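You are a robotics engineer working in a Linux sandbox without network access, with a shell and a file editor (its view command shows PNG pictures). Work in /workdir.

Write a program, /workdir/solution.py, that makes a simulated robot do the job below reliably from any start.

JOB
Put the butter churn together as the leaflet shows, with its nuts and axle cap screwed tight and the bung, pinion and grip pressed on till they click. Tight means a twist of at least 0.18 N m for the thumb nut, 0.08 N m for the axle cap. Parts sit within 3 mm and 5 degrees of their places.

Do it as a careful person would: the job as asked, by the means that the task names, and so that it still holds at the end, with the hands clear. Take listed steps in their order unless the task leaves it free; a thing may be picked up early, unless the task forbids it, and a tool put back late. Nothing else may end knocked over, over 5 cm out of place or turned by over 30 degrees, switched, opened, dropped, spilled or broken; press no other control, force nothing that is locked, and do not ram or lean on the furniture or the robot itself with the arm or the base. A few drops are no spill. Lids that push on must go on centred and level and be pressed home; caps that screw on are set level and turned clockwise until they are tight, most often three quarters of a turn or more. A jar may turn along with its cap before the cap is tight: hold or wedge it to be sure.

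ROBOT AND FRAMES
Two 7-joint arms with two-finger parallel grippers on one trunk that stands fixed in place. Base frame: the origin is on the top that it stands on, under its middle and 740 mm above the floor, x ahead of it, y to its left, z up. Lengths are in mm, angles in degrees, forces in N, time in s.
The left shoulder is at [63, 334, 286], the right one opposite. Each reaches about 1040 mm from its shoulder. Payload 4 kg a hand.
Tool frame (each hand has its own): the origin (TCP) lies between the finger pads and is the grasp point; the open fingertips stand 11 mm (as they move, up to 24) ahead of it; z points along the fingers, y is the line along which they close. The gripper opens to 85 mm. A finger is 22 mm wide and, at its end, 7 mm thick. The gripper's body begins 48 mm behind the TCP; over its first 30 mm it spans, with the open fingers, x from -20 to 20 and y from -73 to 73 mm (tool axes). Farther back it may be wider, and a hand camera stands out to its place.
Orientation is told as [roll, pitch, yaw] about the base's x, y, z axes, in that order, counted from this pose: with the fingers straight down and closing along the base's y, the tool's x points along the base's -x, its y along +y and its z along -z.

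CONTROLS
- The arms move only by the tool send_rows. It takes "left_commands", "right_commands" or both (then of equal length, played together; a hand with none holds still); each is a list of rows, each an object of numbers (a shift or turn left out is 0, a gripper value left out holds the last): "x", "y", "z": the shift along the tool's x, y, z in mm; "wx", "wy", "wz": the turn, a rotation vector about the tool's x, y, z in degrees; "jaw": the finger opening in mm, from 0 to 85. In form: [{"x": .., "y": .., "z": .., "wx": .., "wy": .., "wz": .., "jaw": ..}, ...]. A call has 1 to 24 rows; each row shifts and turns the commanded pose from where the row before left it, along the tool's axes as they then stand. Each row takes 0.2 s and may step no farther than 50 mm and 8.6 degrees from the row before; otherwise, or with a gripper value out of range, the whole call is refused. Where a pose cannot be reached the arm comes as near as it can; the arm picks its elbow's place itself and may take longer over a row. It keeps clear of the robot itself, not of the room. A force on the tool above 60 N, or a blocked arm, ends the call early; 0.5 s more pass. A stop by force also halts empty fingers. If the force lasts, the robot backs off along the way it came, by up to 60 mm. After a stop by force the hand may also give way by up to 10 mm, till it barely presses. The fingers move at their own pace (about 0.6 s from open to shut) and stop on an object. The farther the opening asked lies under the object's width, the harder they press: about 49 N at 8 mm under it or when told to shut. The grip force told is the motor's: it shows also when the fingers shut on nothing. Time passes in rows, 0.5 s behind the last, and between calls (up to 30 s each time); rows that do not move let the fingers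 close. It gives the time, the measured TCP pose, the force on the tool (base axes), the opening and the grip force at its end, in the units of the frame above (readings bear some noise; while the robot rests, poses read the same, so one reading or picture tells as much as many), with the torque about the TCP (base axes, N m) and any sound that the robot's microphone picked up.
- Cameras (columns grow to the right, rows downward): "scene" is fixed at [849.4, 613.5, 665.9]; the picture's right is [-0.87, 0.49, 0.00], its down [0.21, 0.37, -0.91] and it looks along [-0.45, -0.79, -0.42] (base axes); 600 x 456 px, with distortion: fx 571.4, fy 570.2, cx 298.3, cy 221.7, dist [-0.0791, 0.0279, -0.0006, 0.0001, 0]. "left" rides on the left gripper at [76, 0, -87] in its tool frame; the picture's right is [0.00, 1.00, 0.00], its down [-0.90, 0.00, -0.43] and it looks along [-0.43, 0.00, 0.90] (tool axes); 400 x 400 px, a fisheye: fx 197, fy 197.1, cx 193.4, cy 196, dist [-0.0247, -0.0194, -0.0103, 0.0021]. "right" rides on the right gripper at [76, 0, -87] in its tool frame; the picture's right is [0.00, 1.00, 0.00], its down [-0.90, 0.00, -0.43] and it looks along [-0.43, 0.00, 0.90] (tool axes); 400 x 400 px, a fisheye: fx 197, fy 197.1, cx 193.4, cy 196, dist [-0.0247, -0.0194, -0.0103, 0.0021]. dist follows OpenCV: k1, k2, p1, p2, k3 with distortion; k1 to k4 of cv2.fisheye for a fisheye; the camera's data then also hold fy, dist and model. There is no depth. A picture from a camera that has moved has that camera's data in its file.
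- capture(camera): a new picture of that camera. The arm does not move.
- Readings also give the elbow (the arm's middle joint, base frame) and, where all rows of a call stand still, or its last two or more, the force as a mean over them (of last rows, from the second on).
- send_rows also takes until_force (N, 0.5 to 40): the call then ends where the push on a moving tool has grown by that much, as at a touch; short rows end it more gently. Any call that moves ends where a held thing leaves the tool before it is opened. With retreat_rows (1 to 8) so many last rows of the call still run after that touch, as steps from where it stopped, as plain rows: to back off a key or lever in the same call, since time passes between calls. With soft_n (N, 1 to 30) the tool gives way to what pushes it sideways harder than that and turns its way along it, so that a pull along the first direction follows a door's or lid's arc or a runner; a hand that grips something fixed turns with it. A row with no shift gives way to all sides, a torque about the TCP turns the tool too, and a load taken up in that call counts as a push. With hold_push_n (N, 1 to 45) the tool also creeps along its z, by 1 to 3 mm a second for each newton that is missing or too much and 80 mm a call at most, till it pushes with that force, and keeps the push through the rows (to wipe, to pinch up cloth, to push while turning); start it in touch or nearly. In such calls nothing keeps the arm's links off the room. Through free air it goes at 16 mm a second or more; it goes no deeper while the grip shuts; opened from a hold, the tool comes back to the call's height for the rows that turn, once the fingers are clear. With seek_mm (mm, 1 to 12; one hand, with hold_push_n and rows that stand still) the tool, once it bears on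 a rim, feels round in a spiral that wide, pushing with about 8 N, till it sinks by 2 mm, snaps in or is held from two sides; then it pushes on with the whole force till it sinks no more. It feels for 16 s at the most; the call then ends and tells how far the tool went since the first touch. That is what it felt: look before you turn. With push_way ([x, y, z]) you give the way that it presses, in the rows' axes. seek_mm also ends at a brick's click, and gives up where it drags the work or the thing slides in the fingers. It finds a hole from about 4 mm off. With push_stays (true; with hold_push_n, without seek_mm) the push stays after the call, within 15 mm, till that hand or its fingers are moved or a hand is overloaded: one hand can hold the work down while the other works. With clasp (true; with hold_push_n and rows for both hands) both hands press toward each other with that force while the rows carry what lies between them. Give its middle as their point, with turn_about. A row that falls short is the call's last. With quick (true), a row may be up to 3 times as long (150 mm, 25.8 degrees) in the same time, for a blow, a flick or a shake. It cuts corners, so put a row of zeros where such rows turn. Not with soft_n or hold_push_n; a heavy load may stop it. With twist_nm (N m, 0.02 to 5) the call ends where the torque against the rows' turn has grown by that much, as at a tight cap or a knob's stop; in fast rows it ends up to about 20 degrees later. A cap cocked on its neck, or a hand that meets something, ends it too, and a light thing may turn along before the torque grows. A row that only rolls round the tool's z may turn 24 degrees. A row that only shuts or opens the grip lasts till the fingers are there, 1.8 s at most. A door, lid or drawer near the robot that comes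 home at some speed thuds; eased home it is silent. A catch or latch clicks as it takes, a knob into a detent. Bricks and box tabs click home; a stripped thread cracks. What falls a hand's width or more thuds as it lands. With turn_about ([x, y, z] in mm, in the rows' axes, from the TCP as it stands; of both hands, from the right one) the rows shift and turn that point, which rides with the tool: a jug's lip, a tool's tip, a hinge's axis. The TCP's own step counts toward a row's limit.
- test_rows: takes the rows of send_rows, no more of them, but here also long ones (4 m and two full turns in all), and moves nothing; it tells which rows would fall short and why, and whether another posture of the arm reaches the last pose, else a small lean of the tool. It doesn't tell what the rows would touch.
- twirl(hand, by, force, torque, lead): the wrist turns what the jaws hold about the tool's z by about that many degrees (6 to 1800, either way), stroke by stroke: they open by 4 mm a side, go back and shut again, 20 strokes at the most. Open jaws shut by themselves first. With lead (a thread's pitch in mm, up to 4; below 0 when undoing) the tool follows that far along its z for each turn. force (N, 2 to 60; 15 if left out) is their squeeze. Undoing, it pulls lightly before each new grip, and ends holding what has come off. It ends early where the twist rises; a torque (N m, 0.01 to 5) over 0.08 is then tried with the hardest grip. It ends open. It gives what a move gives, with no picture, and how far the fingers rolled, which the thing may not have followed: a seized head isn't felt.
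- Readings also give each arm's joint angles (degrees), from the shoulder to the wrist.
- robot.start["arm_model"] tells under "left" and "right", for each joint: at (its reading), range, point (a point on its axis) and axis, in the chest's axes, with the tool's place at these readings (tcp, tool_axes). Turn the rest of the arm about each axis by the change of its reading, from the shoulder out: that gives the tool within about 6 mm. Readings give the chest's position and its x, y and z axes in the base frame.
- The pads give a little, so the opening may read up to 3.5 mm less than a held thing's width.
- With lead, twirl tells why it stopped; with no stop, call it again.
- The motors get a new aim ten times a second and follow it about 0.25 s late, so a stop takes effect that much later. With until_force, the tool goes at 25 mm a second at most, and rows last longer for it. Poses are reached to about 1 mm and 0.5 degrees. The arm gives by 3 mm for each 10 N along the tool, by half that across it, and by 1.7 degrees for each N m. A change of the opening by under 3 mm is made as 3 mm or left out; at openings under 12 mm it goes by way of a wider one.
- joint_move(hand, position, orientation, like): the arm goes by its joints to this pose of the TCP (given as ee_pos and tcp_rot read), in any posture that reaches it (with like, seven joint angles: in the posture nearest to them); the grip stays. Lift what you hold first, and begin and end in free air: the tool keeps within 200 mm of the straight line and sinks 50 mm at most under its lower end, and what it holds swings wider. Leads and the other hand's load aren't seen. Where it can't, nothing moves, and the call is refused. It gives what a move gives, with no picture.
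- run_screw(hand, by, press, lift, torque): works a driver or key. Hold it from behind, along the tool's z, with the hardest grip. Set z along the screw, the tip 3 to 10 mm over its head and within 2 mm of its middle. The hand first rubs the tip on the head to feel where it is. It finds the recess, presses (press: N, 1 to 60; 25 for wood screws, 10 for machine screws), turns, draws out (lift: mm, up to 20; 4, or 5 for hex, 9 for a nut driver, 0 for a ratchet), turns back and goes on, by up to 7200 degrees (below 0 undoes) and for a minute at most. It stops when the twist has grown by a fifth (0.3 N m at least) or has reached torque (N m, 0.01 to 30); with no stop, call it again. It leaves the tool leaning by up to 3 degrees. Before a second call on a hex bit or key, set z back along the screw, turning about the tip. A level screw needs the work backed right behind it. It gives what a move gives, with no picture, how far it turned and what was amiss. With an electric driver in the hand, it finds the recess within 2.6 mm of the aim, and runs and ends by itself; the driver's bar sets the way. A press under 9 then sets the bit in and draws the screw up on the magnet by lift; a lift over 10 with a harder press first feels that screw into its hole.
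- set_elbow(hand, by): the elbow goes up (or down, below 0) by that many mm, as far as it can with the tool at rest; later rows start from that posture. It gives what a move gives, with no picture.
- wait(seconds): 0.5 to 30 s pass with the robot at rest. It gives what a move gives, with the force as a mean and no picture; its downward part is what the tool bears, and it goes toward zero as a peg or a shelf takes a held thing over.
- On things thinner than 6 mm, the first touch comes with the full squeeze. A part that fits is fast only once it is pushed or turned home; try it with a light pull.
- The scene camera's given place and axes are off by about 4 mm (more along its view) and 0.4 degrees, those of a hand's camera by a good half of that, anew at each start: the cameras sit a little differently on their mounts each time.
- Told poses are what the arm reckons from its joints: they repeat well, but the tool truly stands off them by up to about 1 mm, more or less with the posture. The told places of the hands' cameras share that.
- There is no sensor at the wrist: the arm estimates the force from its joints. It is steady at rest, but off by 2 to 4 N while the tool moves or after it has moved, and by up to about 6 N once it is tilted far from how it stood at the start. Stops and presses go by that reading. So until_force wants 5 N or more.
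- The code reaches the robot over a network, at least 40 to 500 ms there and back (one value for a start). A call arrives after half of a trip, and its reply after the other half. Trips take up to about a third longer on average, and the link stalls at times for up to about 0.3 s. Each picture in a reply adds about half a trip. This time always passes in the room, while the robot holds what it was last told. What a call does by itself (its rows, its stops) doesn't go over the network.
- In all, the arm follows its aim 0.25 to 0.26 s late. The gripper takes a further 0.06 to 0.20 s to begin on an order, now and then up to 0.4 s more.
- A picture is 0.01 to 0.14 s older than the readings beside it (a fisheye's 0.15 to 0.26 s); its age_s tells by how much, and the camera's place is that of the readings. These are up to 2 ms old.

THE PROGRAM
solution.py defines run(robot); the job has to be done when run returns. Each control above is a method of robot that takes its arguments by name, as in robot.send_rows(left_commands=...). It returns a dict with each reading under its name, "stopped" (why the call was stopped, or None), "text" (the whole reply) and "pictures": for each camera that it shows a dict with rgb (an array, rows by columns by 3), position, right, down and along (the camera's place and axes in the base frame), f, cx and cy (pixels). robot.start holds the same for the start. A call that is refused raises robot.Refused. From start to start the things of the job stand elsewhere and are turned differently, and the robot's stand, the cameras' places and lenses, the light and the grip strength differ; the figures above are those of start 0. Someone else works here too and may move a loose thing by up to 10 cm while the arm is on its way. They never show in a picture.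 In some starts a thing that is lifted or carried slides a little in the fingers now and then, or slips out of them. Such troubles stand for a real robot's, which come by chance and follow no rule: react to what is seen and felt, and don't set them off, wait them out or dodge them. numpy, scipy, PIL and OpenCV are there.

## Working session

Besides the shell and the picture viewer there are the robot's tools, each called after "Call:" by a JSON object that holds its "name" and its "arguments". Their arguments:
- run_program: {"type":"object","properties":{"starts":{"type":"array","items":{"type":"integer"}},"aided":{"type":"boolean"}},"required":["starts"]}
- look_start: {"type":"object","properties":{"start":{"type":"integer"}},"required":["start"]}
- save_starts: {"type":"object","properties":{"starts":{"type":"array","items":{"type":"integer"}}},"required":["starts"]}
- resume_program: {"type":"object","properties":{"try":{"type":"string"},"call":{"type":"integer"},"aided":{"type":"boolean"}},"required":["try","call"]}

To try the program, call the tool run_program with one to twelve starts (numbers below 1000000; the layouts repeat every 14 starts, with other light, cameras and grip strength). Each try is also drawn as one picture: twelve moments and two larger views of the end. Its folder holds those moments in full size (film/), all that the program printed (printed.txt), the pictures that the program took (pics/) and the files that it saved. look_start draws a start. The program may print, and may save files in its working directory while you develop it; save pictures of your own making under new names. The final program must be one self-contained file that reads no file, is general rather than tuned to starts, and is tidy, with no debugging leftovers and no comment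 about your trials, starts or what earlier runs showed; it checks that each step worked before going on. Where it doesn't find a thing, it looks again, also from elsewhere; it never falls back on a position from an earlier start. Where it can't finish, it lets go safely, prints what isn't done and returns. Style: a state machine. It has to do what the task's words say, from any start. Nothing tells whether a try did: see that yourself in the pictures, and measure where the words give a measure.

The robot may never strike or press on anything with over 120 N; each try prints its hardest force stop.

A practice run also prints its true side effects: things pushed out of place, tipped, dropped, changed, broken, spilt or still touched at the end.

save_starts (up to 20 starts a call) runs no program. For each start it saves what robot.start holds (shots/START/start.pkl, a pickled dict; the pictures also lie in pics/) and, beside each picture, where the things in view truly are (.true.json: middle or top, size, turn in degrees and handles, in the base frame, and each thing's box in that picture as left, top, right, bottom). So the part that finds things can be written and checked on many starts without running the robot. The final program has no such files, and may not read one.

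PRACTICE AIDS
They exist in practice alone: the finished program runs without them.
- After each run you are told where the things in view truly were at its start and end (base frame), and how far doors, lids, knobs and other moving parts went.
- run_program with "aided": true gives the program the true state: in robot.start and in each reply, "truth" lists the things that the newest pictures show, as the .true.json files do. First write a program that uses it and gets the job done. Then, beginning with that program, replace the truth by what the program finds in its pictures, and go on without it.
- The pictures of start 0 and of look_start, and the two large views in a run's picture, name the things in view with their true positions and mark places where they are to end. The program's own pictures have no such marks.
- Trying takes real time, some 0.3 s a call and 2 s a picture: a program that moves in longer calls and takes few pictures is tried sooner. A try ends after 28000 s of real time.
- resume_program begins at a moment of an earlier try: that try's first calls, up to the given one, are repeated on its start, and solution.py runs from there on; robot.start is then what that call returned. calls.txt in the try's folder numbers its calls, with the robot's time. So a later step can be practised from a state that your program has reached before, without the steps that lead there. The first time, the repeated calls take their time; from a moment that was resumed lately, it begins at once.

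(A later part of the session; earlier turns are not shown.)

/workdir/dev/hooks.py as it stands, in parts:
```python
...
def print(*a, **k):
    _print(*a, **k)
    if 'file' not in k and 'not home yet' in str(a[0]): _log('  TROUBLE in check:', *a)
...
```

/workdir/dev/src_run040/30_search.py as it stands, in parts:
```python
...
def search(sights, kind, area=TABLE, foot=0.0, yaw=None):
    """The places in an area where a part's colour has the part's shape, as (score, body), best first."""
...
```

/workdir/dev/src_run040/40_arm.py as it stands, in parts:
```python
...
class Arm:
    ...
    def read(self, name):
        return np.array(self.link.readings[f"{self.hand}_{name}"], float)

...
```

```bash
cd /workdir; cat dev/src/50_plan.py; cat dev/src/55_fallen.py
```

```text
# ---------------------------------------------------------------- grasps and steps

@dataclass(frozen=True)
class Grasp:
    """How a part is held: the fingertips' height over its foot, the width they meet, how wide they open for it,
    and where they grip, counted along and across the heading. A keyed part is gripped at a set twist to its front."""
    tips: float
    width: float
    opening: float
    spot: tuple = (0.0, 0.0)
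    keyed: bool = False
    twist: float = 0.0

    def heading(self, part, near):
        return near + wrap(part.yaw + self.twist - near) if self.keyed else near

    def pose(self, origin, heading, lean=0.0):
        pad = origin + turn(0, 0, heading) @ level(self.spot, self.tips + 8)
        pose = Pose(pad, heading, lean)
        return pose.moved(-pose.axes[:, 2] * (fingertip(self.width) - 8))

    def over(self, part, like):
        """The pose just over a part from which the hand goes down to grip it, turned like another pose."""
        return self.pose(level(part.origin, part.top + 16 - self.tips), self.heading(part, like.heading), like.lean)


GRASPS = {
    "jar": Grasp(67, 5.2, 25, spot=(0, 46.3)),
    "dasher": Grasp(127, 7.5, 25),
    "lid": Grasp(12.5, 23.9, 40, keyed=True),
    "bung": Grasp(10, 20.8, 35),
    "pillar": Grasp(105, 17.9, 33),
    "bridge": Grasp(2, 16.1, 32, spot=(-30, 0), keyed=True),
    "bush": Grasp(12, 22.1, 36),
    "nut": Grasp(3.5, 28, 42),
    "pinion": Grasp(11.5, 19.5, 34),
    "wheel": Grasp(10.2, 22.1, 34, keyed=True),
    "cap": Grasp(6, 23.1, 38),
    "grip": Grasp(20, 19.5, 35),
}
BUNG_UNDER_BRIDGE = Grasp(11, 20.8, 27, spot=(7.5, 0))


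@dataclass(frozen=True)
class Step:
    """A step of the leaflet: a part goes onto a spot of another. The heights are those of its foot where it first
    meets the churn, where it comes to rest, and where it is home after pressing or screwing. A part with a guide
    (part, spot, height) is first slid over that down to the height, and then draws it along to its own spot."""
    kind: str
    onto: str
    spot: tuple
    meets: float
    rests: float
    home: float
    pressed: bool = False
    torque: float = 0.0
    leans: tuple = (0,)
    heading: float = 0.0
    guide: tuple = ()


MIDDLE, CRANK = (0.0, 0.0), (REAR_ROD[0], CRANK_PIN[1])
LEAFLET = (
    Step("jar", "base", MIDDLE, 25, 20, 20),
    Step("dasher", "jar", MIDDLE, 115, 26, 26, leans=(0, 6, 12)),
    Step("lid", "jar", MIDDLE, 175, 109, 109, guide=("dasher", MIDDLE, 126)),
    Step("bung", "lid", FILLER, 129, 129, 122, pressed=True, leans=(0, 5, 10)),
    Step("pillar", "base", REAR_ROD, 192, 20, 20, leans=(12,)),
    Step("pillar", "base", LEFT_ROD, 163, 20, 20, leans=(0, 6, 12)),
    Step("pillar", "base", RIGHT_ROD, 163, 20, 20, leans=(0, 6, 12)),
    Step("bridge", "base", MIDDLE, 192, 140, 140),
    Step("bush", "base", MIDDLE, 175, 140, 140, leans=(0, 5, 10), guide=("dasher", MIDDLE, 159)),
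    Step("nut", "base", LEFT_ROD, 163, 157, 150, torque=0.3),
    Step("nut", "base", RIGHT_ROD, 163, 157, 150, torque=0.3),
    Step("pinion", "base", MIDDLE, 175, 160, 159, pressed=True),
    Step("wheel", "base", REAR_ROD, 192, 159, 159),
    Step("cap", "base", REAR_ROD, 192, 183, 178, torque=0.16),
    Step("grip", "base", CRANK, 183, 168, 167, pressed=True, heading=-50, guide=("wheel", CRANK_PIN, 177)),
)
SOCKETS = {"dasher": (RACK_DASHER,), "pillar": RACK_PILLARS}
RACK_FOOT = {"dasher": 10, "pillar": 10, "bung": 11, "bush": 11}
WITH_PLAY = ("jar", "dasher", "lid", "bung", "wheel", "grip")
FREE_TO_TURN = ("lid", "wheel")
CLEARING_LEANS = (0, 8, 14, 20, 26)
COLUMNS = [Body("column", np.array([60.0, y, 0.0]), np.eye(3), (Drum(56, 0, 400),)) for y in (-330, 330)]


@functools.cache
def hand_points(opening):
    """Points all over the underside of the hand, in the tool's frame."""
    tip, half = fingertip(opening), opening / 2
    slabs = [((-11, 11), (half, half + 7), tip), ((-11, 11), (half, half + 11), tip - 19),
             ((-14, 14), (half, half + 19), tip - 35), ((-20, 20), (0, half + 30), tip - 46), ((-20, 20), (0, 68), -48),
             ((45, 102), (0, 24), -66), ((-54, 0), (0, 22), -81), ((-30, 0), (0, 54), -125), ((0, 90), (0, 46), -148)]
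    points = [box(*(np.linspace(low, high, 2 + int((high - low) / 8)) for low, high in sides), (z,))
              for *sides, z in slabs]
    points += [[level(radius * unit(angle), z) for angle in range(0, 181, 10)]
               for radius, z in ((28, -78), (37, -100), (49, -119), (49, -145), (49, -175),
                                 (49, -215), (55, -255), (70, -300))]
    points = np.vstack(points)
    return np.vstack([points, points * (1, -1, 1)])


def gaps(pose, opening, obstacles):
    """How near the hand comes to each thing at a pose."""
    points = pose.point + hand_points(opening) @ pose.axes.T
    return np.array([body.clearance(points).min() for body in obstacles + COLUMNS])


def room_for(pose, opening, obstacles):
    return gaps(pose, opening, obstacles).min()


def likeness(pose, others):
    return sum(max(40 - abs(pose.heading - other.heading) - span(pose.point, other.point), 0) for other in others)


def any_grasps(kind):
    """All ways to hold a part that is only to be set aside."""
    grasp = GRASPS[kind]
    if kind == "bridge":
        return [replace(grasp, twist=twist, spot=(along if twist % 120 else -along, 0))
                for twist in range(0, 360, 60) for along in (30, 41)]
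    return [grasp, replace(grasp, twist=180)] if grasp.keyed else [grasp]


def plan_grasp(arm, part, obstacles, grasps, leans, blocked=()):
    """The way with the most room to take a part, as (cost, pose, grasp), or None. It shuns blocked poses."""
    outward, best = arm.azimuth(part.origin), None
    for grasp, lean in itertools.product(grasps, leans):
        for roll in (0,) if grasp.keyed else range(-120, 121, 10):
            pose = grasp.pose(part.origin, grasp.heading(part, outward + roll), lean)
            room = room_for(pose, grasp.opening, obstacles)
            cost = 2 * max(12 - room, 0) + 0.02 * abs(pose.heading - outward) + 0.5 * abs(lean)
            cost += likeness(pose, blocked) + 3 * (grasp != GRASPS[part.kind])
            if arm.reaches(pose) and room > 4 and (best is None or cost < best[0]):
                best = cost, pose, grasp
    return best


def side_view(point, heading):
    """A pose at a point that is turned well away from a heading, with the camera away from the arms' columns."""
    poses = [Pose(point, heading + swing) for swing in (-80, 80)]
    return max(poses, key=lambda pose: min(span(point + 90 * unit(pose.heading), column.origin) for column in COLUMNS))


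def free_spots(arm, part, obstacles):
    """Places on the table that the arm reaches with its hand upright. The near ones with room all round come first."""
    spots = box(np.arange(200, 421, 10), np.arange(-680, -119, 10), (0,))
    spots = spots[np.linalg.norm(spots - level(arm.shoulder), axis=1) > (285 if part.kind == "bridge" else 255)]
    room = np.min([body.clearance(spots) - (55 if body.top > 60 else 0) for body in obstacles], axis=0)
    room -= radius_of(part.kind)
    return spots[np.argsort(0.02 * np.linalg.norm(spots - part.origin, axis=1) - np.minimum(room, 32))]


def pull_needed(base, arm):
    """How far the base has to come forward for the arm to work upright over the rear rod and the crank pin."""
    for pull in range(0, 49):
        rod, pin = (span(base.at(np.add(spot, (pull, 0))), arm.shoulder) for spot in (REAR_ROD, CRANK))
        if rod >= 134 and pin >= 120:
            break
    return pull
# ---------------------------------------------------------------- turning up what has fallen over

LEANS_AT_TABLE = (-55, -40, -20, -10, 0, 10, 20, 35)
# Beyond these fences stand things that the program does not measure.
FENCES = [Body("fence", np.zeros(3), np.eye(3), (bar(*ends, 400, 0, height),))
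          for ends, height in ((((-210, -900), (-210, 400)), 350), (((-400, 200), (700, 200)), 170))]


def waist(part):
    """Where a fallen part is gripped."""
    widest = part.solids[0]
    return part.at(MIDDLE, 95 if part.kind == "pillar" else (widest.low + widest.high) / 2)


def pinch(part, heading, lean, swing):
    """The pose with the part's waist well between the pads, and the fingertips clear of what it rests on. As far as
    can be, they also stay clear of the table once the lean has changed by the swing."""
    aside, deep = box(np.arange(-9, 10), np.arange(0, 9), (0,)).T[:2]
    merit = np.minimum(deep, 11 - abs(aside))
    for change, weight in ((0, 3), (swing, 0.25)):
        cos, sin, _ = unit(lean + change)
        height = waist(resting(part.kind, np.zeros(3), part.tilt - abs(change), 0))[2]
        merit = merit - weight * np.maximum(11 * abs(sin) - aside * sin + deep * cos + 1.2 - height, 0)
    best, pose = np.argmax(merit), Pose(waist(part), heading, lean)
    return pose.moved(-pose.axes @ (aside[best], 0, fingertip(2 * part.solids[0].radius) - deep[best]))


def pinch_opening(part):
    return 2 * part.solids[0].radius + 14


def within_reach(arm, pose):
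    """Whether the arm can come straight down to a pose."""
    return all(arm.reaches(pose.at_least(z)) for z in (0, 60, 120, 180, 240))


def plan_pinch(arm, part, obstacles, blocked):
    """The fallen part, the pose in which to grip it and the lean at which to set it down, or None. The hand turns it
    up by about a right angle at most, round the line along which it closes. Without room for that, it only moves it,
    and may grip a stubby part askew to do so."""
    views = [part]
    if part.kind == "pillar":
        views.append(replace(part, origin=part.at(MIDDLE, part.length), axes=part.axes @ turn(180, 0, 0)))
    elif part.tilt > 179:
        views = [replace(part, axes=turn(0, 0, yaw) @ part.axes) for yaw in range(0, 360, 15)]
    least, most = (-90, 55) if part.kind == "pillar" else (LEANS_AT_TABLE[0], LEANS_AT_TABLE[-1])
    skews = range(-75, 91, 15) if part.length < 25 and part.tilt < 179 else (0,)
    outward, best = arm.azimuth(part.middle), None
    for view, side, skew, lean in itertools.product(views, (-1, 1), skews, LEANS_AT_TABLE):
        swing = side * min(round(view.tilt - (TILTS[part.kind][-2] if view.tilt > 179 else 0)), most - least)
        swing *= least <= lean + swing <= most and not skew
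        pose = pinch(view, outward + wrap(view.yaw + 90 + 90 * side + skew - outward), lean, swing)
        pose = pose.moved(level(view.middle - waist(view)) * bool(skew))
        if within_reach(arm, pose):
            rooms = gaps(pose, pinch_opening(part), obstacles + FENCES)
            cost = 3 * np.maximum(12 - rooms, 0).sum() + 0.05 * (abs(lean) + abs(skew)) + 25 * (not swing)
            cost += likeness(pose, blocked)
            if rooms.min() > 1.5 and (best is None or cost < best[0]):
                best = cost, view, pose, lean + swing
    return best and best[1:]


def plan_set_down(arm, lean, side, obstacles):
    """The pose that sets the held part down at a lean, with the hand turned to one side, where it has room to turn
    the part further."""
    def touching(spot, heading):
        axes = Pose(spot, heading, lean).axes
        held = replace(arm.part, origin=axes @ arm.hold[0], axes=axes @ arm.hold[1])
        lowest = min(held.lowest, (hand_points(arm.width) @ axes[2]).min())
        return Pose(spot - level(held.middle, lowest), heading, lean)

    best = None
    for spot, roll in itertools.product(free_spots(arm, arm.part, obstacles)[:450:3], (110, 85)):
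        heading = arm.azimuth(spot) + side * roll
        poses = [Pose(spot + 8 * UP, heading, other) for other in (LEANS_AT_TABLE[0], 0, LEANS_AT_TABLE[-1])]
        poses = [touching(spot, heading)] + [pose.moved(-fingertip(0) * pose.axes[:, 2]) for pose in poses]
        if all(within_reach(arm, pose) for pose in poses):
            room = min(room_for(pose, pinch_opening(arm.part), obstacles + FENCES) for pose in poses)
            if best is None or room > best[0]:
                best = room, poses[0]
            if room > 18:
                break
    if best is None:
        raise Trouble(f"there is no place to stand the {arm.part.kind} up")
    return best[1]
```

```bash
cd /workdir; sed -n 1,340p dev/src/60_job.py
```

```text
# ---------------------------------------------------------------- the job

# The least colour score and the least share of edges with which a part counts as found, in the order of the search.
EVIDENCE = {"base": (0.25, 0.3), "wheel": (0.6, 0.35), "bridge": (0.55, 0.35), "rack": (0.42, 0.35), "lid": (0.6, 0.42),
            "jar": (0.0, 0.22), "dasher": (0.0, 0.3), "pillar": (0.0, 0.35), "nut": (0.55, 0.3), "bush": (0.45, 0.3),
            "bung": (0.5, 0.3), "pinion": (0.62, 0.3), "cap": (0.52, 0.3), "grip": (0.6, 0.3)}
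PARKED = {"left": Pose(level((330, 130), 330), -35), "right": Pose(level((250, -620), 330), -55)}
LOOKOUTS = {
    "right": [Pose(level((x, y), 290), heading) for x, y, heading in (
        (161, -520, -62), (272, -367, -65), (272, -367, -10), (272, -367, 45), (245, -185, 38))],
    "left": [Pose(level((190, -150), 280), heading) for heading in (-60, 0, 40)],
}
VIEW_HEIGHT = 240.0
MOUNT_SPREAD = (3, 3, 3, 0.3, 0.3, 0.3)
TRIES = 6


def area_round(point, reach):
    return tuple((middle - reach, middle + reach) for middle in point[:2])


class Job:
    """The state machine. Each state is a method that returns the next one; a Trouble leads to `recover`.

    survey -> next_step -> choose -> take -> carry -> aim -> insert -> (press | screw) -> release -> check -> next_step
    A part that is missing:      find -> inspect -> (pick_up -> stand_up -> inspect) -> next_step
    A part that is not home yet: check -> regrip -> insert
    Too little room for the arm: make_room -> (take -> set_aside | pull_base) -> next_step
    After the last step:         review -> (turn_lid -> review) -> finish
    """

    def __init__(self, robot):
        self.link = Link(robot)
        self.left, self.right = Arm(self.link, "left"), Arm(self.link, "right")
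        self.arm = self.left
        self.steps = list(LEAFLET)
        self.loose, self.churn = [], {}
        self.part, self.clearing, self.felt_home = None, False, False
        self.troubles = self.turnings = 0
        self.blocked, self.dismissed, self.final_lean = [], [], 0.0

    def run(self):
        state = self.survey
        while state:
            try:
                state = state()
            except Trouble as trouble:
                print(f"{state.__name__}: {trouble}")
                self.troubles += 1
                state = self.recover if self.troubles <= TRIES else self.finish if state != self.finish else None
        if self.steps:
            print("not done:", ", ".join(step.kind for step in self.steps))

    @property
    def step(self):
        return self.steps[0]

    @property
    def base(self):
        return self.churn["base"]

    @property
    def rack(self):
        return next((body for body in self.loose if body.kind == "rack"), None)

    @property
    def faintest(self):
        """The least colour score with which a fallen part is looked at. Bare steel may mirror the table."""
        return 0.35 if self.troubles < 2 else 0.17

    def scene(self, without=None):
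        return [body for body in (*self.loose, *self.churn.values()) if body is not without]

    def use(self, arm):
        """Gets the other arm out of the way."""
        if arm is not self.arm:
            self.arm.travel(PARKED[self.arm.hand])
            self.arm = arm

    def target(self, z):
        return level(self.churn[self.step.onto].at(self.step.spot), z)

    def entry(self, z):
        """Where the part first has to go onto the churn."""
        onto, spot, _ = self.step.guide or (self.step.onto, self.step.spot, None)
        return level(self.churn[onto].at(spot), z)

    def over_its_spot(self, part):
        return part and not self.clearing and part.origin[2] > 15 and span(part.origin, self.target(0)) < 12

    # ------------------------------------------------------------ seeing

    def look_round(self):
        """Pictures of the whole table, from other places after each trouble."""
        sights = []
        for pose in LOOKOUTS[self.arm.hand]:
            self.arm.travel(pose.moved(min(self.troubles, 1) * 25 * unit(137 * self.troubles)))
            sights.append(self.arm.look())
        return sights

    def look_over(self, point):
        """Two pictures of a place, from the left and from the right."""
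        arm, sights = self.arm, []
        outward = arm.azimuth(point)
        above = arm.around(outward, max(span(point, arm.shoulder), 140), VIEW_HEIGHT)
        for heading in sorted((outward - 55, outward + 55), key=lambda heading: abs(heading - arm.pose.heading)):
            arm.travel(Pose(above, heading), jaw=60)
            sights.append(arm.look())
        return sights

    def candidates(self, kind, sights, area):
        """Where a part may be, on the table or on the rack, as (colour score, body)."""
        found, rack = [] if kind in SOCKETS else search(sights, kind, area), self.rack
        if rack and kind in SOCKETS:
            found += [(1.0, standing(kind, rack.at(spot, RACK_FOOT[kind]))) for spot in SOCKETS[kind]]
        elif rack and kind in RACK_FOOT:
            found += search(sights, kind, area_round(rack.origin, 100), RACK_FOOT[kind])
        return [(score, body) for score, body in found
                if all(other.clearance(body.at(MIDDLE, 5)[None])[0] > 4 for other in self.scene())]

    def locate(self, kind, sights, area=TABLE):
        """Adds the likeliest part of a kind that is not yet known to the loose parts."""
        least_score, least_shown = EVIDENCE[kind]
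        found = [(score, measure(sights, body, self.scene()), body)
                 for score, body in self.candidates(kind, sights, area) if score > least_score]
        found = [(score + 2 * shown, body) for score, shown, body in found if shown > least_shown]
        if found:
            self.loose.append(max(found, key=lambda entry: entry[0])[1])

    def support(self, point):
        """The point of the table or the rack that is under a point."""
        on_rack = self.rack and self.rack.clearance(level(point)[None])[0] < 0
        return level(point, 10.5 if on_rack else 0)

    def locate_fallen(self, kind, sights):
        """The likeliest part of a kind that is not yet known, whichever way up it is, or None."""
        others = self.scene() + COLUMNS
        found = [(score, body) for score, body in search_fallen(sights, kind, OWN_TABLE, self.support)
                 if score > self.faintest and all(span(body.middle, point) > 15 for point in self.dismissed)
                 and all(other.clearance(self.support(body.middle)[None] + 14 * UP)[0] > 1 for other in others)]
        found = [(score, *measure_fallen(sights, body, self.scene(), self.support)) for score, body in found[:6]]
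        return max(found, key=lambda entry: entry[0] + 2 * entry[1])[2] if found else None

    def missing(self):
        """The kinds of the parts that are still needed and whose place is not known."""
        needed = Counter(["rack", *(step.kind for step in self.steps)]) - Counter(body.kind for body in self.loose)
        return sorted(needed.elements(), key=list(EVIDENCE).index)

    def calibrate(self, sights):
        """Learns how the camera sits on the hand from parts that are seen from several sides."""
        marks = [body for body in self.scene() if body.kind in ("base", "wheel", "bridge")]
        for _ in range(2):
            fit(sights, {body: {"x": 5, "y": 5, "yaw": 3, "swell": 0.3} for body in marks}, self.scene(),
                mount_spread=MOUNT_SPREAD)

    def track(self, sights, also=(), reach=4.0):
        """Measures the base anew, and looks for it nearby if it has been moved. What stands on it goes with it."""
        base, scene = self.base, [*self.scene(self.base), *also]
        found = [replace(base)]
        shown = [measure(sights, found[0], scene, reach)]
        if shown[0] < 0.5:
            nearby = search(sights, "base", area_round(base.origin, 120))
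            found += [replace(body, solids=base.solids) for _, body in nearby]
            shown += [measure(sights, body, scene) - 0.03 for body in found[1:]]
        if max(shown) < 0.38:
            raise Trouble("the base is not to be seen")
        moved, origin = found[np.argmax(shown)], base.origin
        turned = turn(0, 0, moved.yaw - base.yaw)
        for body in self.churn.values():
            body.origin, body.axes = moved.origin + turned @ (body.origin - origin), turned @ body.axes

    def confirm(self, part, sights, reach=20.0, rise=0.0):
        """Measures a part that should be within reach of where it is believed to be."""
        least_score, least_shown = EVIDENCE[part.kind]
        score, found = 1.0, part
        if part.kind not in SOCKETS:
            score, found = search(sights, part.kind, area_round(part.origin, reach), part.origin[2], part.yaw)[0]
        origins = [part.origin, found.origin] if span(found.origin, part.origin) > 4 else [part.origin]
        if score < 0.6 * least_score or measure_from(origins, sights, part, self.scene(), 6, rise) < least_shown:
            part.origin = level(part.origin)
            raise Trouble(f"the {part.kind} is not where it should be")

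    def regard(self, sight):
        """Measures how the held part hangs in the fingers. It may have slid down between them."""
        arm, part = self.arm, self.arm.part
        slid = replace(part)
        sweep([sight], slid, self.scene(), {"z": (10, 0.5)})
        spreads = {"x": 1, "swell": 0.2}
        if slid.origin[2] < part.origin[2] - 3.5:
            part.origin, spreads["z"] = slid.origin, 2
        fit([sight], {part: spreads}, self.scene(), turn(0, 0, arm.pose.heading))
        arm.take_hold(part, arm.axes)

    # ------------------------------------------------------------ getting ready

    def survey(self):
        self.use(self.right)
        sights = self.look_round()
        self.loose = []
        for kind in ("base", "wheel", "bridge"):
            self.locate(kind, sights)
        if not self.loose or self.loose[0].kind != "base":
            raise Trouble("the base is not to be seen")
        self.churn["base"] = self.loose.pop(0)
        self.arm.travel(Pose(level(self.base.origin, VIEW_HEIGHT), self.base.yaw))
        sights.append(self.arm.look())
        self.calibrate(sights)
        for kind in self.missing():
            self.locate(kind, sights)
        return self.next_step

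    def find(self):
        """Looks for what is missing, where the last part was and all over the table. It may have fallen over."""
        self.use(self.right)
        kind = self.step.kind
        sights = (self.look_over(self.part.origin) if self.part else []) + self.look_round()
        if self.rack and measure(sights, self.rack, self.scene()) < EVIDENCE["rack"][1]:
            self.loose = [body for body in self.loose if body.kind != "rack" and body.kind not in RACK_FOOT]
        for other in self.missing():
            if other != kind or kind in SOCKETS or kind not in TILTS:
                self.locate(other, sights)
        found = kind in TILTS and kind in self.missing() and self.locate_fallen(kind, sights)
        if found:
            self.part = found
            return self.inspect
        if all(part.kind != kind for part in self.loose):
            raise Trouble(f"the {kind} is not to be seen")
        return self.choose

    def make_room(self):
        """The base stands too near the right arm's column. Parts that lie in its way forward are set aside."""
        self.use(self.right)
        pulled = standing("base", self.base.at((pull_needed(self.base, self.right) + 3, 0)), self.base.yaw)
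        for part in self.loose:
            if part.kind in GRASPS and pulled.clearance(part.origin[None])[0] < max(radius_of(part.kind) + 4, 32):
                self.part, self.clearing = part, True
                return self.take
        return self.pull_base

    def pull_base(self):
        """Draws the base forward with shut fingers inside its ring."""
        arm = self.arm
        arm.travel(Pose(self.base.at((40, 0), 200), self.base.yaw, 22), jaw=0)
        self.track([arm.look()])
        pull, forward = pull_needed(self.base, arm), self.base.axes[:, 0]
        above = Pose(self.base.at((40, 0), 190), self.base.yaw, 22)
        arm.settle(above, 1)
        arm.lower(130, 5)
        arm.settle(above.moved(-131 * UP), 1)
        if not arm.lower(18) or abs(arm.point[2] - 46.7) > 3.5:
            raise Trouble("the fingers did not get into the base's ring")
        start, gone = arm.point, 0.0
        for _ in range(9):
            if gone < pull + 6:
                arm.shift(forward * min(10, pull + 9 - gone), 4)
                gone = (arm.point - start) @ forward
        self.base.origin = self.base.origin + forward * max(gone - 6, 0)
        arm.shift(4 * UP - 15 * forward, 6)
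        arm.go(Pose(self.base.at((40, 0), 70), above.heading, 22))
        arm.travel(Pose(level(self.base.origin, VIEW_HEIGHT), self.base.yaw), jaw=40)
        self.track([arm.look()], reach=10)
        if pull_needed(self.base, arm) > max(pull - 3, 2):
            raise Trouble("the base did not come forward")
        return self.next_step

    # ------------------------------------------------------------ taking a part

    def next_step(self):
        if not self.steps:
            return self.review
        return self.find if self.step.kind in self.missing() else self.choose

    def choose(self):
        """Picks the part that is easiest to take. One that cannot be held as the step needs is first set aside."""
        self.clearing = self.felt_home = self.link.clicked = False
        if self.troubles >= TRIES:
            return self.finish
        if self.step.kind == "jar" and self.troubles < TRIES - 2 and pull_needed(self.base, self.right) > 2:
            return self.make_room
        self.use(self.left if self.step.kind == "jar" else self.right)
        if not self.arm.mount.any():
            self.calibrate(self.look_round())
        parts = [part for part in self.loose if part.kind == self.step.kind]
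        plans = [plan_grasp(self.arm, part, self.scene(part), [GRASPS[part.kind]], self.step.leans) for part in parts]
        plans = [(plan[0], part) for plan, part in zip(plans, parts) if plan]
        self.clearing = not plans
        self.troubles += self.clearing
        self.part = min(plans, key=lambda entry: entry[0])[1] if plans else parts[0]
        return self.take

    def take(self):
        """Measures a part from two sides, grips it and lifts it clear."""
        arm, part = self.arm, self.part
        self.loose.remove(part)
        ways = (any_grasps(part.kind), CLEARING_LEANS) if self.clearing else ([GRASPS[part.kind]], self.step.leans)
        plan = plan_grasp(arm, part, self.scene(), *ways, self.blocked)
        if not plan:
            raise Trouble(f"there is no room to grip the {part.kind}")
        _, pose, grasp = plan
        arm.travel(side_view(level(pose.point, VIEW_HEIGHT), pose.heading), jaw=grasp.opening)
        sights = [arm.look()]
        self.confirm(part, sights)
        first_seen = part.origin
        arm.travel(grasp.over(part, pose).at_least(VIEW_HEIGHT))
        self.descend(grasp.over(part, pose))
        sights.append(arm.look())
        self.confirm(part, sights[1:])
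        perched = replace(part)
        if self.troubles and part.origin[2] > 5:
            measure(sights, perched, self.scene(), 5, 7)
        if abs(perched.origin[2] - part.origin[2]) > 3:
            part.origin = perched.origin
        measure_from([level(first_seen, part.origin[2]), part.origin], sights, part, self.scene(), 4)
        self.grip(part, pose, grasp)
        arm.rise(45 if part.kind == "pillar" else 25, 8)
        return self.set_aside if self.clearing else self.carry

    def descend(self, pose, allowed=0.0):
        """Takes the open hand down to a pose. A touch counts as trouble unless it is within the last few mm."""
        arm = self.arm
        if arm.lower(arm.point[2] - pose.point[2], 5, 10) and arm.point[2] > pose.point[2] + allowed:
            self.blocked.append(pose)
            raise Trouble(f"the hand met something over the {self.part.kind}")

    def grip_at(self, pose, over):
        """Goes down from over a part and shuts the fingers."""
        self.arm.settle(over, 1)
        self.descend(pose.moved(2 * UP), 2)
        self.arm.settle(pose, 0.6)
        self.arm.jaw(0)

    def grip(self, part, pose, grasp):
        """Grips a standing part. The fingers centre it between them, and square the bridge to them."""
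        arm, over = self.arm, grasp.over(part, pose)
        self.grip_at(grasp.pose(part.origin, over.heading, over.lean), over)
        if abs(arm.opening - grasp.width) > 2.5:
            raise Trouble(f"the fingers read {arm.opening} mm on the {part.kind}")
        pose = arm.pose
        if part.kind == "bridge":
            part.axes = turn(0, 0, pose.heading - grasp.twist)
```

```bash
cd /workdir; sed -n 340,660p dev/src/60_job.py; cat dev/hooks.py
```

```text
            part.axes = turn(0, 0, pose.heading - grasp.twist)
        across = unit(pose.heading + 90)
        part.origin = part.origin + across * ((pose.point - part.origin) @ across - grasp.spot[1])
        arm.take_hold(part, pose.axes)

    def set_aside(self):
        arm, part = self.arm, self.arm.part
        spot = free_spots(arm, part, self.scene())[0]
        pose = arm.pose_for(spot + 8 * UP, arm.azimuth(spot) + np.clip(arm.twist, -110, 110))
        arm.travel(pose)
        arm.settle(pose, 1)
        arm.lower(14)
        arm.let_go(GRASPS[part.kind].opening)
        self.loose.append(standing(part.kind, level(part.origin), part.yaw))
        arm.rise(50)
        return self.next_step

    # ------------------------------------------------------------ a part that may have fallen over

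    def inspect(self):
        """Looks closely, from three sides, which way up a part is."""
        arm, kind, middle, sights = self.arm, self.step.kind, self.part.middle, []
        outward, obstacles = arm.azimuth(middle), self.scene() + FENCES
        for heading in sorted(outward + np.array([-70, 0, 70]), key=lambda heading: abs(heading - arm.pose.heading)):
            above = Pose(arm.around(outward, max(span(middle, arm.shoulder), 140), VIEW_HEIGHT), heading)
            poses = [above.moved(UP * (z - VIEW_HEIGHT)) for z in np.arange(2 * middle[2] + 60, VIEW_HEIGHT, 15)]
            free = (pose for pose in poses if within_reach(arm, pose) and room_for(pose, 60, obstacles) > 18)
            arm.travel(above, jaw=60)
            self.descend(next(free, above))
            sights.append(arm.look())
        score, part = search_fallen(sights, kind, area_round(middle, 20), self.support)[0]
        shown, self.part = measure_fallen(sights, part, self.scene(), self.support)
        if score < self.faintest or shown < 0.3:
            self.dismissed.append(middle)
            raise Trouble(f"what was seen at {middle.round()} is no {kind}")
        if self.part.tilt > 1:
            return self.pick_up
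        self.loose.append(standing(kind, self.part.origin))
        return self.next_step

    def pick_up(self):
        """Grips a fallen part by its waist. A loose part that leaves no room for that is first set aside."""
        arm, kind = self.arm, self.step.kind
        self.turnings += 1
        plan = self.turnings <= TRIES and plan_pinch(arm, self.part, self.scene(), self.blocked)
        if plan is None:
            near = [other for other in self.loose if other.kind in GRASPS and span(other.origin, self.part.middle) < 99]
            for other in sorted(near, key=lambda other: span(other.origin, self.part.middle)):
                if plan_pinch(arm, self.part, self.scene(other), self.blocked):
                    self.part, self.clearing = other, True
                    return self.take
        if not plan:
            self.dismissed.append(self.part.middle)
            raise Trouble(f"the {kind} has fallen over and cannot be stood up")
        part, pose, self.final_lean = plan
        self.part = part
        self.blocked.append(pose)
        arm.travel(pose.at_least(VIEW_HEIGHT), jaw=pinch_opening(part))
        self.descend(pose.moved(35 * UP))
        self.grip_at(pose, pose.moved(35 * UP))
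        if arm.opening < 10:
            raise Trouble(f"the fingers missed the {kind}")
        across = arm.axes[:, 1]
        part.origin = part.origin + across * ((arm.point - waist(part)) @ across)
        arm.take_hold(part, arm.axes)
        arm.rise(25, 8)
        return self.stand_up

    def stand_up(self):
        """Turns the fallen part and sets it down in the open."""
        arm, part = self.arm, self.arm.part
        pose = plan_set_down(arm, self.final_lean, (-1) ** self.troubles, self.scene())
        arm.travel(pose.at_least(VIEW_HEIGHT))
        self.descend(pose.moved(8 * UP))
        arm.settle(pose.moved(8 * UP), 0.6)
        arm.lower(12, 1.5, 6)
        arm.let_go(pinch_opening(part))
        arm.rise(45, 10)
        return self.inspect

    # ------------------------------------------------------------ putting it on

    def placing(self, origin):
        """The pose that holds the part at a place, turned as the leaflet shows."""
        return self.arm.pose_for(origin, self.base.yaw + self.step.heading + self.arm.twist)

    def carry(self):
        arm, height = self.arm, self.step.meets + 22
        if self.over_its_spot(arm.part):
            arm.rise(height - arm.part.origin[2], 8)
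        elif self.step.kind == "jar":
            return self.thread_jar
        else:
            arm.travel(self.placing(self.entry(height)))
        return self.aim

    def thread_jar(self):
        """The jar goes in sideways, between the rear and the left rod."""
        arm = self.arm
        gap = np.add(REAR_ROD, LEFT_ROD) / 2
        outside = gap + 75 * unit(121)[:2]
        start = self.base.at(outside, 50)
        arm.rise(50 - arm.part.origin[2])
        for point in (np.array([start[0], max(arm.part.origin[1], start[1]), 50]), start):
            arm.go(self.placing(point), 25)
        self.track([arm.look()], [arm.part])
        arm.settle(self.placing(self.base.at(outside, 50)), 1)
        for spot in (gap, MIDDLE):
            if arm.go(self.placing(self.base.at(spot, 50)), 5, until_force=9):
                arm.go(self.placing(self.base.at(outside, 50)), 10)
                raise Trouble("the jar met a rod")
        return self.aim

    def aim(self):
        """Measures the churn and the held part in one picture, and sets the part right over its place."""
        arm, sight = self.arm, self.arm.look()
        self.track([sight], [arm.part])
        self.regard(sight)
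        if self.step.kind == "grip":
            face_pin([sight], self.churn["wheel"])
        over = self.placing(self.entry(self.step.meets + 9))
        arm.go(over, 10)
        arm.settle(over)
        return self.insert

    def insert(self):
        arm, step = self.arm, self.step
        if step.guide:
            self.ease_down(step.guide[2])
        arm.settle(self.placing(self.target(arm.part.origin[2])))
        self.ease_down(step.rests)
        self.felt_home = not (step.pressed or step.torque)
        return self.press if step.pressed else self.screw if step.torque else self.release

    def ease_down(self, height):
        """Lowers the part to a height. Where it catches on an edge, it is eased over it."""
        arm, kind = self.arm, self.step.kind

        def look_again():
            self.regard(arm.look())

        def wiggle():
            pivot = (arm.part.at(REAR_ROD if kind == "bridge" else MIDDLE) - arm.point) @ arm.axes
            swings = [{"wz": way * (0.4 if kind == "bridge" else 1.2)} for way in [1] * 4 + [-1] * 8 + [1] * 4]
            arm.push(8, [{}] * 2 + swings, turn_about=pivot.tolist())

        remedies = [functools.partial(arm.push, 8), look_again]
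        for width in (1.5, 2.5, 4):
            remedies += [wiggle] * (kind in ("bridge", "wheel")) + [functools.partial(arm.push, 8, seek_mm=width)]
        while arm.part.origin[2] > height - 2:
            arm.lower(arm.part.origin[2] - height + 4)
            if arm.part.origin[2] < height + (4.5 if self.step.torque else 3):
                return
            if not remedies:
                raise Trouble(f"the {kind} stays {arm.part.origin[2] - height:.0f} mm too high")
            remedies.pop(0)()

    def bear_down(self, limit):
        """Presses harder and harder till a click is heard or the fingers have sunk below a limit, then eases off."""
        arm = self.arm
        down = dict(zip(ROW_KEYS, (-1.5 * UP @ arm.axes).tolist()))
        start, sent, idle = arm.point[2], 0.0, arm.read("ft_force")[2]
        while not self.link.clicked and arm.read("ft_force")[2] - idle < 48 and arm.point[2] > limit and sent < 40:
            arm.send([down, {}])
            sent += 1.5
        arm.rise(max(sent - (start - arm.point[2]), 0), 5)
        self.felt_home = self.link.clicked

    def press(self):
        self.bear_down(self.arm.point[2] - (self.part.origin[2] - self.step.home) - 4)
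        if not self.felt_home and self.step.guide and self.troubles < TRIES // 2:
            raise Trouble(f"the {self.step.kind} did not click")
        return self.release if self.felt_home else self.press_on_top

    def press_on_top(self):
        """The part slid in the fingers before it clicked, so the shut fingers press on its top."""
        arm, step = self.arm, self.step
        tall = self.part.top - self.part.origin[2] + fingertip(0)
        over = Pose(self.target(step.rests + tall + 8), arm.pose.heading)
        arm.let_go(GRASPS[step.kind].opening)
        arm.go(over, 10)
        arm.jaw(0)
        arm.settle(over)
        arm.lower(12)
        self.bear_down(step.home + tall - 4)
        return self.release

    def screw(self):
        arm, step = self.arm, self.step
        arm.push(6)
        arm.part = None
        for _ in range(5):
            stopped = self.link.call("twirl", hand=arm.hand, by=720, force=25, torque=step.torque, lead=1.25)["stopped"]
            if stopped:
                self.felt_home = "torque" in stopped
                break
        return self.release

    def release(self):
        arm = self.arm
        arm.let_go(GRASPS[self.step.kind].opening)
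        arm.rise(VIEW_HEIGHT - arm.point[2] if arm is self.right else 45, 15)
        return self.check

    def check(self):
        """Looks from two sides whether the part sits at its place, and makes it part of the churn."""
        self.use(self.right)
        step, part = self.step, self.part
        sights = self.look_over(self.target(0))
        part.origin, part.axes = self.target(step.home), self.base.axes
        self.track(sights, [part])
        part.origin = self.target(step.home)
        self.confirm(part, sights, 6, 0 if self.felt_home and not step.torque else 8)
        off, high = span(part.origin, self.target(0)), part.origin[2] - step.home
        askew = abs(wrap(part.yaw - self.base.yaw)) if step.kind in FREE_TO_TURN else 0
        if high < 3:
            part.origin = level(part.origin, step.home)
        if not self.felt_home or high > 3 or max(off, askew) > (3 if self.troubles > 1 else 2.5):
            print(f"the {step.kind} is not home yet: {high:.1f} mm high, {off:.1f} mm aside, {askew:.1f} degrees askew")
            return self.regrip
        if step.kind in WITH_PLAY:
            self.churn[step.kind] = part
        else:
            self.base.solids += tuple(solid.shifted(*step.spot, step.home) for solid in part.solids)
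        movers = [body for body in self.churn.values() if body.kind in ("dasher", *FREE_TO_TURN)]
        if movers:
            fit(sights, {body: {"x": 1.5, "y": 1.5, "yaw": 2, "swell": 0.2} for body in movers}, self.scene())
        self.steps.pop(0)
        self.part, self.troubles, self.turnings, self.blocked, self.dismissed = None, 0, 0, [], []
        return self.next_step

    def regrip(self):
        """Takes hold of a part that is on the churn but not right yet."""
        step, part, grasp = self.step, self.part, GRASPS[self.step.kind]
        self.troubles += 1
        if self.troubles >= TRIES:
            return self.finish
        self.use(self.left if step.kind == "jar" else self.right)
        pose = Pose(part.origin, self.base.yaw + step.heading, step.leans[0])
        self.arm.travel(grasp.over(part, pose), jaw=grasp.opening)
        self.grip(part, pose, grasp)
        return self.insert

    # ------------------------------------------------------------ trouble and the end

    def review(self):
        """Looks whether the lid, which is free to turn, still has its bung to the front."""
        lid, bung = self.churn["lid"], self.churn["bung"]
        sights = self.look_over(lid.origin)
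        self.track(sights)
        measure(sights, lid, self.scene(), 3)
        measure(sights, bung, self.scene())
        lid.axes = turn(0, 0, bearing(bung.origin - lid.origin))
        askew = abs(wrap(lid.yaw - self.base.yaw))
        if askew < 3.5:
            return self.finish
        self.troubles += 1
        if self.troubles >= TRIES:
            print(f"not done: the lid stays {askew:.1f} degrees askew")
            return self.finish
        self.part = bung
        return self.turn_lid

    def turn_lid(self):
        """Reaches down between the bridge's arms and turns the lid back by its bung."""
        arm, bung, grasp = self.arm, self.part, BUNG_UNDER_BRIDGE
        askew = wrap(self.churn["lid"].yaw - self.base.yaw)
        pose = grasp.pose(bung.origin, self.base.yaw)
        over = pose.moved(40 * UP)
        arm.travel(over, jaw=grasp.opening)
        self.grip_at(pose, over)
        bung.origin = self.base.at(FILLER, bung.origin[2])
        arm.settle(grasp.pose(bung.origin, self.base.yaw - askew))
        arm.let_go(grasp.opening)
        arm.rise(40, 10)
        return self.review

    def recover(self):
        arm = self.arm
        if arm.part and arm.part.solids is WHOLE.get(arm.part.kind):
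            return self.stand_up
        if arm.part and self.troubles < TRIES:
            self.clearing |= self.troubles == TRIES // 2 and arm.part.kind not in ("jar", *SOCKETS)
            return self.set_aside if self.clearing else self.carry
        if arm.part:
            return self.set_aside if arm is self.right else self.finish
        if self.part:
            arm.let_go(max(arm.opening, GRASPS[self.part.kind].opening))
        arm.go(arm.pose.at_least(VIEW_HEIGHT), 20)
        if not self.churn:
            return self.survey
        if not self.steps:
            return self.review
        if self.over_its_spot(self.part):
            return self.check
        return self.find if self.missing() else self.next_step

    def finish(self):
        """Sets down what the hand still holds, and takes the hand away."""
        arm = self.arm
        if arm.part:
            arm.lower(arm.part.origin[2] + 4)
        arm.let_go(min(arm.opening + 16, 85))
        arm.travel(PARKED[arm.hand])
        return None


def run(robot):
    Job(robot).run()


# ================================================================ DEV HOOKS (not in the final program)
import pickle as _pk, time as _time
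np.set_printoptions(precision=1, suppress=True, linewidth=220)
_LOG = open('log.txt', 'w'); _REC = []; _J = [None]; _TRUTH = [[]]; _STATE = ['']
_NAMES = ['axle cap', 'bearing bush', 'churn base', 'churn jar', 'churn lid', 'crank grip', 'filler bung', 'gear bridge', 'gear wheel', 'paddle dasher', 'pillar', 'pinion', 'thumb nut']
def _log(*a): print(*a, file=_LOG, flush=True)
def _now(): return _J[0].link.readings.get('time', 0)
def _true(body):
    if body.solids is WHOLE.get(body.kind):
        ts = [t for t in _TRUTH[0] if t['name'] in _NAMES and t['name'].split()[-1] == body.kind]
        t = min(ts, key=lambda t: np.linalg.norm(body.middle - t['centre']), default=None)
        return f'{body.kind} mid {body.middle} tilt {body.tilt:.0f} yaw {body.yaw:.0f}' + (f" ERR {body.middle - t['centre']} true tilt {t['tilt']}" if t else '')
    best = None
    for t in _TRUTH[0]:
        if t['name'] in _NAMES and t['name'].split()[-1] == body.kind:
            a = t['yaw'] - 90
            o = level(t['centre'], t['foot_top_z'][0]) + {'base': 10.4, 'bridge': 14.4}.get(body.kind, 0) * unit(a)
            if best is None or np.linalg.norm(o - body.origin) < np.linalg.norm(best[0] - body.origin): best = o, a, t['tilt']
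    if best is None: return f'{body.kind} {body.origin} y{body.yaw:.1f}'
    return f'{body.kind} {body.origin} y{body.yaw:.1f} ERR {body.origin - best[0]}' + (f' dy{wrap(body.yaw - best[1]):.1f}' if body.kind in ('base', 'bridge', 'lid', 'wheel') else '') + (f' TILT {best[2]}' if best[2] else '')
_call = Link.call
def _call2(self, control, **k):
    r = _call(self, control, **k)
    if control == 'capture':
        _TRUTH[0] = r.get('truth', [])
    else:
        a = _J[0].arm; rows = k.get('left_commands') or k.get('right_commands') or []
        extra = [x.split('the force on the tool changed')[0] for x in r['text'].split('\n') if not x.startswith(('head pan', 'time', 'left_', 'right_', 'chest', 'left joints', 'right joints'))]
        opts = {q: v for q, v in k.items() if not q.endswith('commands') and q not in ('push_way', 'turn_about', 'hand')}
        p = a.pose
        _log(f"      . {r['time']} {control[:5]}{len(rows)} {opts or ''} {a.point} h{p.heading:.1f} l{p.lean:.1f} F{a.read('ft_force')} w{a.opening} q{a.read('joint angles')[[0, 2, 4, 6]].round().astype(int).tolist()}", *extra)
    return r
Link.call = _call2
_look = Arm.look
def _look2(self):
    s = _look(self); j = _J[0]
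    _REC.append(dict(tag=_STATE[0], kind=j.step.kind if j.steps else '', time=_now(), hand=self.hand, pic=s.picture, truth=_TRUTH[0], pos=s.tool_origin, rot=s.tool_axes, w=self.opening, mount=self.mount.copy(),
                     scene=[(b.kind, b.origin.copy(), b.axes.copy()) for b in j.scene()], held=self.part and (self.part.kind, self.part.origin.copy(), self.part.axes.copy()), left=len(j.steps),
                     part=j.part and (j.part.kind, j.part.origin.copy(), j.part.axes.copy())))
    _log(f'    look #{len(_REC) - 1}', _true(self.part) if self.part else '')
    if _STATE[0] == 'find' and j.part:
        for t in _TRUTH[0]:
            if t['name'] in _NAMES and t['name'].split()[-1] == j.part.kind: _log('    TRUTH', t['name'], t['centre'], t['foot_top_z'], 'yaw', t['yaw'], 'tilt', t['tilt'])
    return s
Arm.look = _look2
_fit = fit
def fit(sights, bodies, *a, **k):
    before = [b.origin.copy() for b in bodies]
    r = _fit(sights, bodies, *a, **k)
    for b, o, (s, n) in zip(bodies, before, r):
        if b.solids is not WHOLE.get(b.kind): _log(f'    fit {s:.2f}/{n} moved {b.origin - o}', _true(b))
    if k.get('mount_spread'): _log('    mount', np.round(sights[0].mount, 2).tolist())
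    return r
_search = search
def search(sights, kind, *a):
    r = _search(sights, kind, *a); _log('    search', kind, [f'{s:.2f}@{b.origin[0]:.0f},{b.origin[1]:.0f}' for s, b in r]); return r
_mf = measure_fallen
def measure_fallen(*a):
    r = _mf(*a); _log(f'    fallen {r[0]:.2f}', _true(r[1])); return r
_sf = search_fallen
def search_fallen(*a):
    r = _sf(*a); _log('    search_fallen', [f'{s:.2f}@{b.middle[0]:.0f},{b.middle[1]:.0f}' for s, b in r[:6]]); return r
def _wrap(name):
    f = getattr(Job, name)
    def g(self):
        _STATE[0] = name; t = _time.process_time()
        _log(f'{name} {self.step.kind if self.steps else ""} t={_now()}')
        try: return f(self)
        except Trouble as e:
            _log(f'  TROUBLE in {name}: {e}'); raise
        finally:
            if _time.process_time() - t > 3: _log(f'  cpu {_time.process_time() - t:.1f}')
    g.__name__ = name; setattr(Job, name, g)
for _n in STATES: _wrap(_n)
_print = print
def print(*a, **k):
    _print(*a, **k)
    if 'file' not in k and 'not home yet' in str(a[0]): _log('  TROUBLE in check:', *a)
def run(robot):
    _J[0] = Job(robot)
    try:
        _J[0].run()
        for t in robot.capture(camera='scene').get('truth', []):
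            if t['name'] in _NAMES: _log('FINAL', t['name'].split()[-1], *t['centre'][:2], t['foot_top_z'][0], t['yaw'], t['tilt'])
    finally:
        _log('END', _now(), 'left', len(_J[0].steps)); [_pk.dump(_REC[i:i + 60], open(f'data{i // 60:02d}.pkl', 'wb')) for i in range(0, len(_REC), 60)]
```

```bash
cd /workdir; python3 - <<'E'
import re,glob
for d in sorted(glob.glob('runs/044_*')):
    L=open(d+'/log.txt').read().split('\n')
    qs=[]
    for l in L:
        m=re.search(r'^\s+\. (\S+) .* q\[(.*?)\]',l)
        if m: qs.append([float(m.group(1))]+[int(x) for x in m.group(2).split(',')])
    import numpy as np
    qs=np.array(qs)
    print(d,len(qs),'j1',qs[:,1].min(),qs[:,1].max(),'j3',qs[:,2].min(),qs[:,2].max(),'j5',qs[:,3].min(),qs[:,3].max(),'j7',qs[:,4].min(),qs[:,4].max(), 'n|j1|>130',(abs(qs[:,1])>130).sum(),'n|j3|>70',(abs(qs[:,2])>70).sum(), 'short', sum('fell short' in l or 'at its end' in l for l in L))
E
grep -n "t=6[0-9][0-9]\|t=7[0-9][0-9]" runs/044_start1059/log.txt | head -30
```

```text
runs/044_start1000 620 j1 -169.0 101.0 j3 -146.0 34.0 j5 -69.0 60.0 j7 -154.0 120.0 n|j1|>130 34 n|j3|>70 51 short 1
runs/044_start1001 542 j1 -176.0 85.0 j3 -112.0 83.0 j5 -69.0 43.0 j7 -139.0 104.0 n|j1|>130 14 n|j3|>70 24 short 1
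runs/044_start1014 602 j1 -170.0 92.0 j3 -126.0 63.0 j5 -59.0 48.0 j7 -155.0 81.0 n|j1|>130 12 n|j3|>70 19 short 0
runs/044_start1017 587 j1 -121.0 89.0 j3 -79.0 69.0 j5 -42.0 54.0 j7 -140.0 80.0 n|j1|>130 0 n|j3|>70 7 short 1
runs/044_start1026 636 j1 -166.0 82.0 j3 -134.0 88.0 j5 -60.0 42.0 j7 -142.0 88.0 n|j1|>130 23 n|j3|>70 36 short 1
runs/044_start1029 662 j1 -176.0 96.0 j3 -113.0 70.0 j5 -69.0 46.0 j7 -142.0 85.0 n|j1|>130 13 n|j3|>70 13 short 1
runs/044_start1042 556 j1 -94.0 77.0 j3 -73.0 48.0 j5 -24.0 40.0 j7 -155.0 83.0 n|j1|>130 0 n|j3|>70 3 short 1
runs/044_start1045 601 j1 -151.0 91.0 j3 -136.0 89.0 j5 -42.0 59.0 j7 -146.0 90.0 n|j1|>130 5 n|j3|>70 37 short 1
runs/044_start1054 581 j1 -164.0 96.0 j3 -126.0 54.0 j5 -61.0 37.0 j7 -141.0 91.0 n|j1|>130 12 n|j3|>70 14 short 1
runs/044_start1056 604 j1 -176.0 89.0 j3 -146.0 53.0 j5 -71.0 46.0 j7 -155.0 123.0 n|j1|>130 35 n|j3|>70 51 short 0
runs/044_start1059 573 j1 -176.0 87.0 j3 -99.0 59.0 j5 -68.0 34.0 j7 -109.0 108.0 n|j1|>130 139 n|j3|>70 116 short 47
runs/044_start1067 628 j1 -76.0 84.0 j3 -60.0 59.0 j5 -27.0 45.0 j7 -156.0 98.0 n|j1|>130 0 n|j3|>70 0 short 1
636:release pillar t=602.6
639:check pillar t=605.6
652:next_step bridge t=614.8
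653:choose bridge t=614.8
654:take bridge t=614.8
669:recover bridge t=634.4
672:find bridge t=638.2
714:choose bridge t=667.3
715:take bridge t=667.3
740:recover bridge t=694.4
743:find bridge t=695.9
785:choose bridge t=725.8
786:take bridge t=725.8
811:recover bridge t=753.6
814:find bridge t=756.4
856:choose bridge t=785.9
857:take bridge t=785.9
```

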